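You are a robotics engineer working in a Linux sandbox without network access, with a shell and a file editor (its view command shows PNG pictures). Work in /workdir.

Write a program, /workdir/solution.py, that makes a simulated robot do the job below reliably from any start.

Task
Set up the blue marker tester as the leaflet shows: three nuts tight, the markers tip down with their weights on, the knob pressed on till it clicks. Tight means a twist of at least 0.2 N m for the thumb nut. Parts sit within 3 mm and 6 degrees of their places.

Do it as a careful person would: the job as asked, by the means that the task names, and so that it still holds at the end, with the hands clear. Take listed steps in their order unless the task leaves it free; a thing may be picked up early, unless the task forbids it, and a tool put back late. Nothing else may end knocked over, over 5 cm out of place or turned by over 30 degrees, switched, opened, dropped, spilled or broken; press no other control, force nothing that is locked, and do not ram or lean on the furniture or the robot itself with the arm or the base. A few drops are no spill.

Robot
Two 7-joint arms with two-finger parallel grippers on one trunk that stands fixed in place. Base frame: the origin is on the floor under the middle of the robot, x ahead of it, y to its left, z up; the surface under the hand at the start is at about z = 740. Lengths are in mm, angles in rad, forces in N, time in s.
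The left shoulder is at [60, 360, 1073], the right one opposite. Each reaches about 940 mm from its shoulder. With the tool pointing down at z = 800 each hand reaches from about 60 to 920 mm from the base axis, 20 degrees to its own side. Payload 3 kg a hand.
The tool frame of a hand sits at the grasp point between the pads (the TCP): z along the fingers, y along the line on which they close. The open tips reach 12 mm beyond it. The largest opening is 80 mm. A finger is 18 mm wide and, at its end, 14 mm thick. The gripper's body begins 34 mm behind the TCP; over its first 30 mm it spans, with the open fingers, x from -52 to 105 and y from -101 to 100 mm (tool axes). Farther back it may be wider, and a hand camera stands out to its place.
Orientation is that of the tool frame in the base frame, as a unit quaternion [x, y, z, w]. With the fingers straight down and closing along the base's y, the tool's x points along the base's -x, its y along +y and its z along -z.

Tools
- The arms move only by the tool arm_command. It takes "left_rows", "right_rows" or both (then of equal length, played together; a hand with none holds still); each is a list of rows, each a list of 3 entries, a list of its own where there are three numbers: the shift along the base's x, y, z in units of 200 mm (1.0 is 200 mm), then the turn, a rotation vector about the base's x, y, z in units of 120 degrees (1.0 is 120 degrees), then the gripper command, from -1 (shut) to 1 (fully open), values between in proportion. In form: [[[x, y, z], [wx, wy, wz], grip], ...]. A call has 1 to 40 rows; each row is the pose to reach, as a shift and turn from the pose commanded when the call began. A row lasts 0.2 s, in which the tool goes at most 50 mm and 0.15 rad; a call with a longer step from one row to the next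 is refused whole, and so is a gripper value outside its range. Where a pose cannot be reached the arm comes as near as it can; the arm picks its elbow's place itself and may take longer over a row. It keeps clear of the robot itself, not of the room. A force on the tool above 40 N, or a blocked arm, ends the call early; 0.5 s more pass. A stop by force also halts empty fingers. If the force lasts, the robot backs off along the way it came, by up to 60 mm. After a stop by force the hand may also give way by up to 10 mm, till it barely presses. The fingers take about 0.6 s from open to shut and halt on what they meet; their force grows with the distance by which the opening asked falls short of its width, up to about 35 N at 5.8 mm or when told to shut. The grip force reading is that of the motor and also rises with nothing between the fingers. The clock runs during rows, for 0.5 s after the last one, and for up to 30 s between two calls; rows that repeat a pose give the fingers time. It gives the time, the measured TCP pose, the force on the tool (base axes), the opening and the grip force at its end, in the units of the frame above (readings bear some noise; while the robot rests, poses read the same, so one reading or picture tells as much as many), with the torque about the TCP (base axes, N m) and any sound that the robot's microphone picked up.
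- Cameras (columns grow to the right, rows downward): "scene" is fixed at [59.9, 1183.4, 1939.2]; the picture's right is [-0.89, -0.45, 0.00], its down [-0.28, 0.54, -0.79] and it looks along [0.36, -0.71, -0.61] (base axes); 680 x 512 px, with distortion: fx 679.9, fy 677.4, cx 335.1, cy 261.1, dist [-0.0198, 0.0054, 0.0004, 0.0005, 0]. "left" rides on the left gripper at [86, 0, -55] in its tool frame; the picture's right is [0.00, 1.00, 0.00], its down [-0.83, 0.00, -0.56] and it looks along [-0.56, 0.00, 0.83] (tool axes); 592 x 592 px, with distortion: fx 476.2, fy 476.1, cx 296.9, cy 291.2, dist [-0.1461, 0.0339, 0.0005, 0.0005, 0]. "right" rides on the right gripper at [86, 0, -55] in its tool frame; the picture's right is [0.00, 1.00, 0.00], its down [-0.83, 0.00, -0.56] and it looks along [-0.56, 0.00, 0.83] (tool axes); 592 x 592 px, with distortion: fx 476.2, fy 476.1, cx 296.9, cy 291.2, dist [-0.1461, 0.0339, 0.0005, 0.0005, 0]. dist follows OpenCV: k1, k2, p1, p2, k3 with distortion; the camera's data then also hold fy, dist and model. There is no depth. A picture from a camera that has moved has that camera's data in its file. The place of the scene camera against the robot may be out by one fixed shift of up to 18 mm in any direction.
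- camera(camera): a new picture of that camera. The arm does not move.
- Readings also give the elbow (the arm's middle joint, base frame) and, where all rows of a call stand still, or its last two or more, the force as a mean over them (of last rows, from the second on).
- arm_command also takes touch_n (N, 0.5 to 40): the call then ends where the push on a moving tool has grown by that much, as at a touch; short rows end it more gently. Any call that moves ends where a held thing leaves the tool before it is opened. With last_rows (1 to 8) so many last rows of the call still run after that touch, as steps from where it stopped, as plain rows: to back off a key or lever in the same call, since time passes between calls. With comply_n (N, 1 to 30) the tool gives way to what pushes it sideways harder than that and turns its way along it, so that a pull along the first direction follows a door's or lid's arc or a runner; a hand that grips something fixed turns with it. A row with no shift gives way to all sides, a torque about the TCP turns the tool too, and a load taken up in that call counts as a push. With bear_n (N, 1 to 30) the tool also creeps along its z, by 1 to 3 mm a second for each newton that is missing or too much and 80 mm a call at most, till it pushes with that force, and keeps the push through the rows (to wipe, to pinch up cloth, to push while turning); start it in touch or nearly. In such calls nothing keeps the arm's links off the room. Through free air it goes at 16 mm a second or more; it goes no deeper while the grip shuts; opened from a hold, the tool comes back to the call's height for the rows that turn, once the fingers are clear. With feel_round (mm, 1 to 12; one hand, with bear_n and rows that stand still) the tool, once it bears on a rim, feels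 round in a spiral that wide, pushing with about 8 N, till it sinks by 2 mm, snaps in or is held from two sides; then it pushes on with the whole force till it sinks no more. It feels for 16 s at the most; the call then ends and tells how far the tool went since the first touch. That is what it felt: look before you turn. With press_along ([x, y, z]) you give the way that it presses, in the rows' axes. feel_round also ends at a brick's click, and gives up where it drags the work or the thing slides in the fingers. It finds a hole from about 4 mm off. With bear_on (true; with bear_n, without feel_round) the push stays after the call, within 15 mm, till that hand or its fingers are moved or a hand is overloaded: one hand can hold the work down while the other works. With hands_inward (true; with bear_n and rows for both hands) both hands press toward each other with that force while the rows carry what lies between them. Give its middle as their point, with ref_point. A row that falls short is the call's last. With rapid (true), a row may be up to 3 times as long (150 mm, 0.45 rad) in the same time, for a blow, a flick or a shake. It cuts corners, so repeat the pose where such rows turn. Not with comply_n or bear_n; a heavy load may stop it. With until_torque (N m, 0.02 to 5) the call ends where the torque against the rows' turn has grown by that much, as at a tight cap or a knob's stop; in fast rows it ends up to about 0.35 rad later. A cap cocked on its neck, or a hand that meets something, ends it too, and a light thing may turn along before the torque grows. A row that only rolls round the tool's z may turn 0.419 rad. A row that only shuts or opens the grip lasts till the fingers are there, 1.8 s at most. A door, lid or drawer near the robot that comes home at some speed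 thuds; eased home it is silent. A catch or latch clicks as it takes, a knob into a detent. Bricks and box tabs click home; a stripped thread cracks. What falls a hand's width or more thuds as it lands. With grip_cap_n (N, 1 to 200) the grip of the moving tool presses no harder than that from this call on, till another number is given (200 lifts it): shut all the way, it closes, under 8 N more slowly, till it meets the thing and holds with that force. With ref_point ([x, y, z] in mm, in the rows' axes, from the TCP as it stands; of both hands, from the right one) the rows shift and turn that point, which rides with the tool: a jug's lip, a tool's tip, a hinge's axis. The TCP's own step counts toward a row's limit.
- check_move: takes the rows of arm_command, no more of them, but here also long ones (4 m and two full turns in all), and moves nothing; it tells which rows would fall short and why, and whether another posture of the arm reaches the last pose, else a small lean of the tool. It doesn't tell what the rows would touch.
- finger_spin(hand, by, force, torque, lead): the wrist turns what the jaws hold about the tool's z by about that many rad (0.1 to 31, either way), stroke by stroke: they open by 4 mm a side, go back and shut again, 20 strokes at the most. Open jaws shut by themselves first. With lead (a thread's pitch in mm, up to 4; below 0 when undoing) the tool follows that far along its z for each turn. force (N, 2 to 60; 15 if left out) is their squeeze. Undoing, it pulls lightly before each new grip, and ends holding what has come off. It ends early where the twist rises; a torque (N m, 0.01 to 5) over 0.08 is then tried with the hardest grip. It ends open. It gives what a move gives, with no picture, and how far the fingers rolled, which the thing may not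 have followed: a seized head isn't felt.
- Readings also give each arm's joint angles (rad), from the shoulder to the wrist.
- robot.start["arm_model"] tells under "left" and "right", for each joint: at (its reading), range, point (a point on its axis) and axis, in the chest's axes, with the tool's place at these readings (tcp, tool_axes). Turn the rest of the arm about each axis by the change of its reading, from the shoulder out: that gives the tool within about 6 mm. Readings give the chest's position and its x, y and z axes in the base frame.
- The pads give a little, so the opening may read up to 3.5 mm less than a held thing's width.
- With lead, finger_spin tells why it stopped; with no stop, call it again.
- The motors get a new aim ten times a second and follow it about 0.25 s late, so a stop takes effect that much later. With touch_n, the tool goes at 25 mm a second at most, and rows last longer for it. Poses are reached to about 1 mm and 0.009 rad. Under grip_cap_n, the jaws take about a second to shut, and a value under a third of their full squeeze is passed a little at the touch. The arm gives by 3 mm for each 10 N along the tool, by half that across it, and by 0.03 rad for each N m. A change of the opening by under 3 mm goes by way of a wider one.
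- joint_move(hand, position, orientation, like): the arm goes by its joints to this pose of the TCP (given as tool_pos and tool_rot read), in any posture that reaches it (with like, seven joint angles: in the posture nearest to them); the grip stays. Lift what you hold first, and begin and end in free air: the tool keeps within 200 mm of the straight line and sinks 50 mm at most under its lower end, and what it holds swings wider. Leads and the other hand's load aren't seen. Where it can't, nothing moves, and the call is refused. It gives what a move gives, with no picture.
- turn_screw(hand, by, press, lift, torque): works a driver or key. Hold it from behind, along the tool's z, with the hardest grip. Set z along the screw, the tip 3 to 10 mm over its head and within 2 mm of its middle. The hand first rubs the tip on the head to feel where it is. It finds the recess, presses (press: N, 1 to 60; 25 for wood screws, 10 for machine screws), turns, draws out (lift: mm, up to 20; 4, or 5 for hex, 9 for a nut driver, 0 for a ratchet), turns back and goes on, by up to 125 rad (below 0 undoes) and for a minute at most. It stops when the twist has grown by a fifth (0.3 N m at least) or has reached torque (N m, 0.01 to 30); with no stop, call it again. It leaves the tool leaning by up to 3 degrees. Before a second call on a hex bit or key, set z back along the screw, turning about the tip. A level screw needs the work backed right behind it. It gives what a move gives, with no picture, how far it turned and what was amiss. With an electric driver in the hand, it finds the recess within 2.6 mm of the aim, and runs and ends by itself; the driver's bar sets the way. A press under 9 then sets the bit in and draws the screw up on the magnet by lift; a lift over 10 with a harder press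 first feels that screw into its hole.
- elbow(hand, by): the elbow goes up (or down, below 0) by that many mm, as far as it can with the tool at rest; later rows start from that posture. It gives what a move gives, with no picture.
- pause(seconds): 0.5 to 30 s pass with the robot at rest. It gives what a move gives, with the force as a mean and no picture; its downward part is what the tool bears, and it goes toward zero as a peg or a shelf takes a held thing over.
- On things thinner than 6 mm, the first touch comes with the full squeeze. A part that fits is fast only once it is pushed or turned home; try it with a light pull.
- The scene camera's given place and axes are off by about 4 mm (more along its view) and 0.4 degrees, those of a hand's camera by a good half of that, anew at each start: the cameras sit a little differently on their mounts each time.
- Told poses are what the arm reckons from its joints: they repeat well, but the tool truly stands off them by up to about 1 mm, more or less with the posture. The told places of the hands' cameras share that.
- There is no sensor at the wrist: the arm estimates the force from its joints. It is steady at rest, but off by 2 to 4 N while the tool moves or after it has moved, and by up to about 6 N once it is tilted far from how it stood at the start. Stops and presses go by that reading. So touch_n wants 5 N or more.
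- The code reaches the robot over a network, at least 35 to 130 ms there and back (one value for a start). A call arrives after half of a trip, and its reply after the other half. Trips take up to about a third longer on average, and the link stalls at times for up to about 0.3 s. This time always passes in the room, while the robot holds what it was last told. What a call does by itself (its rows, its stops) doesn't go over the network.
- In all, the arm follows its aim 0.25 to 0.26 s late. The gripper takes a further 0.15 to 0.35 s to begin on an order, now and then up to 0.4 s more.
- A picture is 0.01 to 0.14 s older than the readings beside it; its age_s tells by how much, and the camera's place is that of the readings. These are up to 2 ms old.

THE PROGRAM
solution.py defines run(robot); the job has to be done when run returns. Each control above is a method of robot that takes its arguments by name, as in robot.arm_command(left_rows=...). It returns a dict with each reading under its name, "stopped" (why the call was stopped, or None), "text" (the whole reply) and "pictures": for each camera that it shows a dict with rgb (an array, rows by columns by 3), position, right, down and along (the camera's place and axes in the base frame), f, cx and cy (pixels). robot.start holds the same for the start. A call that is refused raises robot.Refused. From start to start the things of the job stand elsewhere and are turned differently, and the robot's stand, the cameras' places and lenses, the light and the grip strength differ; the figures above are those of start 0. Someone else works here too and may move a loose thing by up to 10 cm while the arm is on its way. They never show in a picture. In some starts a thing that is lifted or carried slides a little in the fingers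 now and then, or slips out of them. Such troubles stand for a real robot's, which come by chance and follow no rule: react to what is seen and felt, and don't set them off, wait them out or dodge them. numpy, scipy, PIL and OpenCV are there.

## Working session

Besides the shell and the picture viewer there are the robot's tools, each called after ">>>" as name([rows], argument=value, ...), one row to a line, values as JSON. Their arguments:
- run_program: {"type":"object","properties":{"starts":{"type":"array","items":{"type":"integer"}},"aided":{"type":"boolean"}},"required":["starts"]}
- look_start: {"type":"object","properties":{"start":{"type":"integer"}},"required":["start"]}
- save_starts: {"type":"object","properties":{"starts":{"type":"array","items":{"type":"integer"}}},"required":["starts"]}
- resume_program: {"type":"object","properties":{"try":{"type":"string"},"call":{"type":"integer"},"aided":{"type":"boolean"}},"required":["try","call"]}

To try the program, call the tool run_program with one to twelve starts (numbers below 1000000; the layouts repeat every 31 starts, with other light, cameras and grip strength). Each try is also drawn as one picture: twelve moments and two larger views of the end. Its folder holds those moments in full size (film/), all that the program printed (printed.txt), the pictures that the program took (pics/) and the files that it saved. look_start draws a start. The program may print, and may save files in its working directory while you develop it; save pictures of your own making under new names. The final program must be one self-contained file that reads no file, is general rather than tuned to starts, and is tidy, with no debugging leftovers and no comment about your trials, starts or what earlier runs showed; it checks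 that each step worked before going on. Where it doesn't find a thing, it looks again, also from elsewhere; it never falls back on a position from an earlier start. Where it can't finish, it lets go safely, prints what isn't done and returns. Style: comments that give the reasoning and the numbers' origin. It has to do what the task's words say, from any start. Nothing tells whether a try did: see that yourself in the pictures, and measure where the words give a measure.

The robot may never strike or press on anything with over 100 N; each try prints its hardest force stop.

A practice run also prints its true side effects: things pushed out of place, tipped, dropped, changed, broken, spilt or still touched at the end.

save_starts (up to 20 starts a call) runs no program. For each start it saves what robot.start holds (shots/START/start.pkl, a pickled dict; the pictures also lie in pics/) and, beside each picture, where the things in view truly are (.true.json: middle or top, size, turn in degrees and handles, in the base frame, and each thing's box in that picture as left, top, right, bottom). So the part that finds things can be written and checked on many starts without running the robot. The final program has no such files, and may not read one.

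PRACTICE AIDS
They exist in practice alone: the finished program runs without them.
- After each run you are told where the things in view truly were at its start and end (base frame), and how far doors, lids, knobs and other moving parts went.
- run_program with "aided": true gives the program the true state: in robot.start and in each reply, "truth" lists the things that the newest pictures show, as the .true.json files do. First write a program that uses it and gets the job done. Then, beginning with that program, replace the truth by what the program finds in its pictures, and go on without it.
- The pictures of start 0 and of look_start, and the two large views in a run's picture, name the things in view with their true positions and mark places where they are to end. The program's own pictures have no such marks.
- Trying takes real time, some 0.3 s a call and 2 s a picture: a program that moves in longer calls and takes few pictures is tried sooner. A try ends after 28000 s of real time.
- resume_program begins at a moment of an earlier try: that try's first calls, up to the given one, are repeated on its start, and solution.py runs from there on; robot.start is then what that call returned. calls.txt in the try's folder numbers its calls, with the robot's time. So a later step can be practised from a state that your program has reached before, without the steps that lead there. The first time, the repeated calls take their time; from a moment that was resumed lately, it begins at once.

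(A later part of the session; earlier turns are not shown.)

```bash
cat /tmp/e.log | cut -c1-260; ls -la /workdir /workdir/src; wc -l /workdir/src/*
```

```text
1 20 31s [('blu', 49), ('bla', 48), ('red', 48), ('p', 78), ('p', 85)] worst weight [ 513. -167.  764.] T0 w73  
2 20 29s [('blu', 49), ('bla', 47), ('red', 43), ('p', 82), ('p', 87)] worst weight [512. -12. 754.] T0 w96  
0 19 74s [('blu', 42), ('bla', 35), ('p', 69), ('p', 75)] worst weight [876. 275. 754.] T0 w53  
3 20 29s [('blu', 39), ('bla', 31), ('red', 31), ('p', 65), ('p', 68)] worst weight [584. 174. 764.] T0 w74  
4 20 30s [('blu', 47), ('bla', 42), ('red', 43), ('p', 74), ('p', 81)] worst weight [486.  51. 754.] T0 w86  
5 20 31s [('blu', 42), ('bla', 38), ('red', 38), ('p', 66), ('p', 70)] worst weight [640. -15. 764.] T0 w81   [weight [640. -15. 764.] T0 w81: w97 d2.5 a0]
6 20 32s [('blu', 53), ('bla', 46), ('red', 47), ('p', 65), ('p', 72)] worst weight [722.  38. 758.] T30 w50   [bush [555.  70. 754.] T90 w81: w127 d2.8 a0] [nut [578. 157. 753.] T90 w62: w97 d2.8 a1]
/workdir:
total 97116
drwxr-xr-x  8 agent agent     4096 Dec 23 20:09 .
drwxr-xr-x 22 root  root      4096 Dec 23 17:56 ..
-rw-r--r--  1 agent agent 49649830 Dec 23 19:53 big.pkl
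-rw-r--r--  1 agent agent     3862 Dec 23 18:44 collect.py
-rw-r--r--  1 agent agent     1813 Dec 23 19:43 dev.py
-rw-r--r--  1 agent agent     3081 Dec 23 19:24 dv.py
-rw-r--r--  1 agent agent     2144 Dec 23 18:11 lib0.py
-rw-r--r--  1 agent agent     2877 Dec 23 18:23 lib1.py
-rw-r--r--  1 agent agent    10425 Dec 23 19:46 mounts0.pkl
drwxr-xr-x  2 agent agent     4096 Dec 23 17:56 pics
drwxr-xr-x 54 agent agent     4096 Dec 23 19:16 runs
drwxr-xr-x 33 agent agent     4096 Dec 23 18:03 shots
-rw-r--r--  1 agent agent     4364 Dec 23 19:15 solution.py
drwxr-xr-x  2 agent agent     4096 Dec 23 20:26 src
drwxr-xr-x  3 agent agent     4096 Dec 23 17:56 start0
-rw-r--r--  1 agent agent      751 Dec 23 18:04 tab.py
drwxr-xr-x  2 agent agent     4096 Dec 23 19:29 v
-rw-r--r--  1 agent agent 49711454 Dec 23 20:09 worlds.pkl

/workdir/src:
total 88
drwxr-xr-x 2 agent agent  4096 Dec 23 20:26 .
drwxr-xr-x 8 agent agent  4096 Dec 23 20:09 ..
-rw-r--r-- 1 agent agent  7321 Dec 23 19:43 s1_shapes.py
-rw-r--r-- 1 agent agent  9939 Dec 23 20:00 s2_vision.py
-rw-r--r-- 1 agent agent  7693 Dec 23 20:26 s3_kit.py
-rw-r--r-- 1 agent agent  5957 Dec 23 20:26 s4_world.py
-rw-r--r-- 1 agent agent 11875 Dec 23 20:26 s5_search.py
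-rw-r--r-- 1 agent agent 15963 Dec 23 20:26 s6_plan.py
-rw-r--r-- 1 agent agent  5108 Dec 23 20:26 s7_arm.py
-rw-r--r-- 1 agent agent  4880 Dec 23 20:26 s8_scene.py
  188 /workdir/src/s1_shapes.py
  190 /workdir/src/s2_vision.py
  155 /workdir/src/s3_kit.py
  137 /workdir/src/s4_world.py
  216 /workdir/src/s5_search.py
  308 /workdir/src/s6_plan.py
  115 /workdir/src/s7_arm.py
   94 /workdir/src/s8_scene.py
 1403 total
```

```bash
cd /workdir; cat src/s1_shapes.py src/s2_vision.py
```

```text
import functools
import itertools
from dataclasses import dataclass

import cv2
import numpy as np
from scipy.spatial.transform import Rotation

UP = np.array([0.0, 0.0, 1.0])


def unit(v):
    v = np.asarray(v, float)
    return v / np.maximum(np.linalg.norm(v, axis=-1, keepdims=True), 1e-9)


def turn(vector):
    return Rotation.from_rotvec(vector).as_matrix()


def turn_vector(matrix):
    return Rotation.from_matrix(matrix).as_rotvec()


def about_z(degrees):
    return turn(UP * np.radians(degrees))


def swing_vector(start, end):
    """The shortest turn that takes the direction start to the direction end."""
    axis = np.cross(start, end)
    size = np.linalg.norm(axis)
    if size < 1e-9:
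        return np.zeros(3) if np.dot(start, end) > 0 else np.array([np.pi, 0, 0])
    return axis / size * np.arctan2(size, np.dot(start, end))


def swing(start, end):
    return turn(swing_vector(start, end))


def degrees_between(a, b):
    return np.degrees(np.arccos(np.clip(np.dot(a, b), -1, 1)))


class Pose:
    """A place p and axes R. Poses chain with @, and a pose called on points carries them along."""

    def __init__(self, p=(0, 0, 0), R=np.eye(3)):
        self.p, self.R = np.array(p, float), np.array(R, float)

    def __matmul__(self, other):
        return Pose(self(other.p), self.R @ other.R)

    def __call__(self, points):
        return np.asarray(points, float) @ self.R.T + self.p

    def inverse(self):
        return Pose(-self.p @ self.R, self.R.T)

    def shifted(self, by):
        return Pose(self.p + by, self.R)

    def at_height(self, z):
        return Pose([self.p[0], self.p[1], z], self.R)

    @property
    def axis(self):
        return self.R[:, 2]

    @property
    def tilt(self):
        return degrees_between(self.axis, UP)

    @property
    def yaw(self):
        return np.degrees(np.arctan2(self.R[1, 0], self.R[0, 0]))


# ---------------------------------------------------------------- shapes

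class Lathe:
    """A turned body, given by its outline: (radius, height) from the bottom, outward, up and back in."""

    def __init__(self, outline, at=(0, 0, 0), cut=False):
        self.outline, self.at, self.cut = np.array(outline, float), np.array(at, float), cut
        self.low, self.radius = self.outline[:, 1].min(), self.outline[:, 0].max()
        cells = np.round((self.outline - [0, self.low]) * 10).astype(np.int32) + [0, 4]
        self.section = np.zeros((cells[:, 1].max() + 5, cells[:, 0].max() + 5), np.uint8)
        cv2.fillPoly(self.section, [cells], 1)
        # A skin of 0.2 mm counts as air, so that a body doesn't hide the edges that lie on it.
        self.section = (cv2.dilate if cut else cv2.erode)(self.section, np.ones((5, 5), np.uint8)) > 0

    def holds(self, points):
        q = points - self.at
        row = np.clip((q[..., 2] - self.low) * 10 + 4.5, 0, self.section.shape[0] - 1).astype(int)
        col = np.minimum(np.hypot(q[..., 0], q[..., 1]) * 10 + 0.5, self.section.shape[1] - 1).astype(int)
        return self.section[row, col]

    def edges(self, eye, step):
        """Points and directions of the rims, and of the lines along which the eye grazes the sides."""
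        eye = eye - self.at
        found = []
        for r, h in self.outline[self.outline[:, 0] > 0]:
            a = np.linspace(0, 2 * np.pi, max(8, int(2 * np.pi * r / step)), endpoint=False)
            c, s, zero = np.cos(a), np.sin(a), 0 * a
            found.append(np.stack([r * c, r * s, zero + h, -s, c, zero], 1))
        for (r0, h0), (r1, h1) in zip(self.outline, self.outline[1:]):
            if h1 - h0 < 2.5 or self.cut:
                continue
            cosine = (r0 + (r1 - r0) / (h1 - h0) * (eye[2] - h0)) / max(np.hypot(*eye[:2]), 1e-6)
            for side in (1, -1) if abs(cosine) < 1 else ():
                a = np.arctan2(eye[1], eye[0]) + side * np.arccos(cosine)
                found.append(line([r0 * np.cos(a), r0 * np.sin(a), h0], [r1 * np.cos(a), r1 * np.sin(a), h1], step))
        return np.concatenate(found) + np.r_[self.at, 0, 0, 0]

    def skin(self, step):
        rings = []
        for start, end in zip(self.outline, self.outline[1:]):
            for r, h in np.linspace(start, end, int(np.linalg.norm(end - start) / step) + 2):
                a = np.linspace(0, 2 * np.pi, int(2 * np.pi * r / step) + 1, endpoint=False)
                rings.append(np.stack([r * np.cos(a), r * np.sin(a), 0 * a + h], 1))
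        return np.unique(np.concatenate(rings), axis=0) + self.at


class Box:
    cut = False

    def __init__(self, low, high):
        self.low, self.high = np.array(low, float), np.array(high, float)

    def holds(self, points):
        return np.all((points > self.low + 0.2) & (points < self.high - 0.2), axis=-1)

    def edges(self, eye, step):
        corners = np.array(list(itertools.product(*zip(self.low, self.high))))
        return np.concatenate([line(a, b, step) for a, b in itertools.combinations(corners, 2)
                               if np.count_nonzero(a != b) == 1])

    def skin(self, step):
        sides = [np.linspace(a, b, int((b - a) / step) + 2) for a, b in zip(self.low, self.high)]
        points = np.stack(np.meshgrid(*sides), -1).reshape(-1, 3)
        return points[np.any((points == self.low) | (points == self.high), axis=1)]


def line(start, end, step):
    start, end = np.array(start, float), np.array(end, float)
    count = max(1, round(np.linalg.norm(end - start) / step))
    points = start + np.outer((np.arange(count) + 0.5) / count, end - start)
    return np.c_[points, np.tile(unit(end - start), (count, 1))]


class Shape:
    """Bodies that make up one thing. step is the spacing of the points along its edges."""
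    SIGHT = np.array([0.7, 1.5, 3, 5, 8, 12, 17, 23, 30, 40, 55])

    def __init__(self, *bodies, step=2.0):
        self.bodies, self.step = bodies, step

    def holds(self, points):
        inside = np.zeros(points.shape[:-1], bool)
        for body in self.bodies:
            inside = inside & ~body.holds(points) if body.cut else inside | body.holds(points)
        return inside

    def hides(self, points, eye):
        return self.holds(points[:, None] + unit(eye - points)[:, None] * self.SIGHT[:, None]).any(1)

    def edges(self, pose, eye, coarse=1):
        """The edges that the eye sees, as points and directions in the base frame."""
        eye = pose.inverse()(eye)
        found = np.concatenate([body.edges(eye, self.step * coarse) for body in self.bodies])
        found = found[~self.hides(found[:, :3], eye)]
        return pose(found[:, :3]), found[:, 3:] @ pose.R.T

    @functools.cache
    def skin(self, step):
        return np.concatenate([body.skin(step) for body in self.bodies if not body.cut])

    def aspects(self):
        """A turned shape's edges as seen from 0, 10, ... 180 degrees off its axis, padded to one length,
        and which entries count."""
        eyes = [350 * np.array([np.sin(a), 0, np.cos(a)]) for a in np.radians(np.arange(0, 181, 10))]
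        seen = [np.hstack(self.edges(Pose(), eye, coarse=1.7)) for eye in eyes]
        length = max(map(len, seen))
        return (np.array([np.resize(edges, (length, 6)) for edges in seen]),
                np.array([np.arange(length) < len(edges) for edges in seen]))


# ---------------------------------------------------------------- pictures

FAINT = 0.028  # a step of this share of the brightness per pixel counts as half an edge
GRAINY = 2.5   # as does one of this many times the picture's median slope, which is its grain
WAYS = 8       # edge directions that are told apart

# Colours are read as log(red / green), log(blue / green), which shade leaves alone. The mat, the
# commonest colour in view, serves as grey card against each camera's cast: it lies this far from grey.
MAT_CHROMA = np.array([-0.17, -0.08])
# Hue (degrees), its tolerance and the least saturation, in that same plane.
TONES = {'yellow': (-80, 15, 0.3), 'brown': (-48, 17, 0.3), 'red': (0, 28, 0.35), 'blue': (118, 35, 0.18)}


def disc_kernel(radius):
    y, x = np.ogrid[-int(radius):int(radius) + 1, -int(radius):int(radius) + 1]
    return (np.hypot(x, y) <= radius).astype(np.uint8)


def grown(image, radius):
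    return cv2.dilate(image.astype(np.uint8) if image.dtype == bool else image, disc_kernel(radius)).astype(image.dtype)


def chroma_of(rgb):
    logs = np.log(cv2.GaussianBlur(rgb.astype(np.float32), (0, 0), 1.2) + 3)
    return logs[..., [0, 2]] - logs[..., [1]]


def colour_cast(pictures):
    """What grey looks like to a camera, from the commonest greenish colour in its pictures."""
    chroma = np.concatenate([chroma_of(picture['rgb'])[::4, ::4].reshape(-1, 2) for picture in pictures])
    counts, reds, blues = np.histogram2d(*chroma.T, bins=50, range=[(-0.55, -0.05), (-0.35, 0.15)])
    row, col = np.unravel_index(np.argmax(cv2.GaussianBlur(counts, (0, 0), 1.5)), counts.shape)
    return np.array([reds[row], blues[col]]) + 0.005 - MAT_CHROMA


def way_index(normals):
    return np.round(np.arctan2(normals[..., 1], normals[..., 0]) * WAYS / np.pi).astype(int) % WAYS


class View:
    """A picture with its camera (x right, y down, z along the view). blind: groups of points whose
    hulls block the view, as the fingers do."""

    def __init__(self, picture, camera, cast=(0, 0), blind=()):
        self.camera, self.cast = camera, np.float32(cast)
        self.focal = np.array([picture['f'], picture.get('fy', picture['f'])])
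        self.middle = np.array([picture['cx'], picture['cy']])
        self.lens = np.array(picture.get('dist', np.zeros(5)), float)
        self.rgb = cv2.GaussianBlur(picture['rgb'].astype(np.float32), (0, 0), 0.7)
        self.grain = np.median(np.linalg.norm(self.rgb[::3, 2:] - self.rgb[::3, :-2], axis=2)) / 2
        self.usable = np.zeros(self.rgb.shape[:2], bool)
        self.usable[4:-4, 4:-4] = True
        for points in blind:
            self.usable &= ~grown(self.hull(points), 3)

    @property
    def eye(self):
        return self.camera.p

    def closer(self, centre, reach, density=1.4):
        """The part within reach mm of a point, as a view of its own with that many pixels to the mm."""
        zoom = density * np.linalg.norm(centre - self.eye) / self.focal[0]
        half = int(reach * density)
        corner = np.c_[zoom * np.eye(2), half - zoom * self.project(centre)]
        part = View.__new__(View)
        part.camera, part.cast, part.lens = self.camera, self.cast, self.lens
        part.grain = self.grain * min(zoom, 1 / zoom)
        part.focal, part.middle = self.focal * zoom, corner @ np.r_[self.middle, 1]
        smooth = cv2.GaussianBlur(self.rgb, (0, 0), 0.7 * np.sqrt(max(zoom ** -2 - 1, 0.01)))
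        part.rgb = cv2.warpAffine(smooth, corner, (2 * half, 2 * half), borderMode=cv2.BORDER_REPLICATE)
        part.usable = cv2.warpAffine(self.usable.astype(np.uint8), corner, (2 * half, 2 * half)) > 0
        part.usable[[0, -1]] = part.usable[:, [0, -1]] = False
        return part

    def project(self, points):
        q = (np.asarray(points, float) - self.eye) @ self.camera.R
        xy = np.clip(q[..., :2] / np.maximum(q[..., 2:], 1.0), -1.5, 1.5)
        x, y = xy[..., 0], xy[..., 1]
        k1, k2, p1, p2, k3 = self.lens
        r2 = x * x + y * y
        radial = 1 + r2 * (k1 + r2 * (k2 + r2 * k3))
        return np.stack([x * radial + 2 * p1 * x * y + p2 * (r2 + 2 * x * x),
                         y * radial + 2 * p2 * x * y + p1 * (r2 + 2 * y * y)], -1) * self.focal + self.middle

    def pixel(self, image, uv):
        """The image's values at the nearest pixels; the border stands for all that lies outside."""
        col = np.clip(uv[..., 0] + 0.5, 0, image.shape[1] - 1).astype(int)
        row = np.clip(uv[..., 1] + 0.5, 0, image.shape[0] - 1).astype(int)
        return image[row, col]

    def shows(self, points):
        return self.pixel(self.usable, self.project(points))

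    def hull(self, points):
        mask = np.zeros(self.usable.shape, np.uint8)
        return cv2.fillConvexPoly(mask, cv2.convexHull(self.project(points).round().astype(np.int32)), 1) > 0

    def normals(self, points, ways, uv):
        return unit(self.project(points + 0.1 * ways) - uv)[..., ::-1] * [1, -1]

    def outline(self, shape, pose, cover=None):
        """The shape's edge points that this picture can show, their pixels, and the normals there."""
        points, ways = shape.edges(pose, self.eye)
        uv = self.project(points)
        shown = self.pixel(self.usable, uv)
        if cover is not None:
            shown &= ~cover.hides(points, self.eye)
        return points[shown], uv[shown], self.normals(points, ways, uv)[shown]

    def chroma(self):
        return chroma_of(self.rgb) - self.cast

    def tone(self, name):
        """Which pixels have this colour."""
        if name == 'mat':
            return np.linalg.norm(self.chroma - MAT_CHROMA, axis=2) < 0.07
        saturation = np.linalg.norm(self.chroma, axis=2)
        if name == 'grey':
            return (saturation < 0.2) & ~self.tone('mat')
        hue, tolerance, least = TONES[name]
        hues = np.degrees(np.arctan2(self.chroma[..., 1], self.chroma[..., 0]))
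        return (np.abs(hues - hue) < tolerance) & (saturation > least)

    def sharpness(self, slope, level):
        return slope ** 2 / (slope ** 2 + (FAINT * (level + 15)) ** 2 + (GRAINY * self.grain) ** 2)

    def crests(self):
        """Per pixel, how clear an edge runs through it, and the angle of its normal."""
        level = cv2.blur(self.rgb.mean(2), (9, 9))
        gx, gy = (cv2.Sobel(self.rgb, cv2.CV_32F, *order) / 8 for order in ((1, 0), (0, 1)))
        xx, xy, yy = (gx * gx).sum(2), (gx * gy).sum(2), (gy * gy).sum(2)
        slope, angle = np.sqrt(np.hypot(xx - yy, 2 * xy)), 0.5 * np.arctan2(2 * xy, xx - yy)
        rows, cols = np.indices(slope.shape, np.float32)
        beside = [cv2.remap(slope, cols + k * np.cos(angle), rows + k * np.sin(angle), cv2.INTER_LINEAR) for k in (-1, 1)]
        return self.sharpness(slope, level) * (slope >= np.maximum(*beside)), angle

    def nearest_edges(self, uv, normals, reach):
        """How far along each normal the best edge lies (pixels), and how clear it is (0 to 1)."""
        offsets = np.arange(-np.ceil(reach) - 1.5, np.ceil(reach) + 1.6, 0.5)
        at = (uv[:, None] + normals[:, None] * offsets[:, None]).astype(np.float32)
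        along = (normals[:, None, ::-1] * [1, -1]).astype(np.float32)
        strips = [cv2.remap(self.rgb, at + k * along, None, cv2.INTER_LINEAR) for k in (-1, 0, 1)]
        profile = sum(strips) / 3
        level = profile.mean((1, 2))[:, None]
        slope = np.linalg.norm(profile[:, 2:] - profile[:, :-2], axis=2)
        crosswise = np.linalg.norm(strips[2] - strips[0], axis=2)[:, 2:-2] / 2
        before, peak, after = slope[:, :-2], slope[:, 1:-1], slope[:, 2:]
        place = offsets[2:-2] + 0.25 * (after - before) / np.maximum(2 * peak - before - after, 1e-6)
        clear = self.sharpness(np.maximum(peak - 1.5 * crosswise, 0), level) * ((peak >= before) & (peak > after))
        best = np.argmax(clear * (peak / (level + 15) + 0.3) * np.exp(-(offsets[2:-2] / reach) ** 2), axis=1)
        rows = np.arange(len(uv))
        return np.clip(place[rows, best], -reach - 1, reach + 1), clear[rows, best]


def motion(view, points, uv, normals, centre):
    """How far the points' pixels move along their normals for small shifts of, and turns about, the centre."""
    shift = np.stack([((view.project(points + 0.01 * e) - uv) * normals).sum(1) * 100 for e in np.eye(3)], 1)
    return np.c_[shift, np.cross(points - centre, shift)]


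def fit(shape, pose, views, doubt, reaches=(4, 3, 2, 1.5, 1.5), cover=None):
    """Moves the shape till its edges lie on those of the pictures. doubt: how far each of the three shifts
    (mm) and turns (degrees) may be off at the outset. Gives the pose and the share of the edges found."""
    weight = 1 / (np.r_[doubt[:3], np.radians(doubt[3:])] + 1e-6) ** 2
    moved, score = np.zeros(6), 0.0
    for reach in reaches:
        rows = []
        for view in views:
            points, uv, normals = view.outline(shape, pose, cover)
            if len(points) >= 8:
                # Neighbouring points share their errors, so a view weighs as 30 points at the most.
                rows.append(np.c_[motion(view, points, uv, normals, pose.p), *view.nearest_edges(uv, normals, reach),
                                  np.full(len(points), min(1, 30 / len(points)))])
        if not rows:
            return pose, 0.0
        rows = np.concatenate(rows)
        slope, (gap, clear, share) = rows[:, :6], rows[:, 6:].T
        step = np.zeros(6)
        for _ in range(4):
            agree = share * clear / (1 + ((gap - slope @ step) / (0.5 * reach)) ** 2) ** 2
            step = np.linalg.solve(slope.T @ (slope * agree[:, None]) + np.diag(weight),
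                                   slope.T @ (gap * agree) - weight * moved)
        moved += step
        pose = Pose(pose.p + step[:3], turn(step[3:]) @ pose.R)
        score = np.mean(clear * np.exp(-(gap - slope @ step) ** 2))
    return pose, score
```

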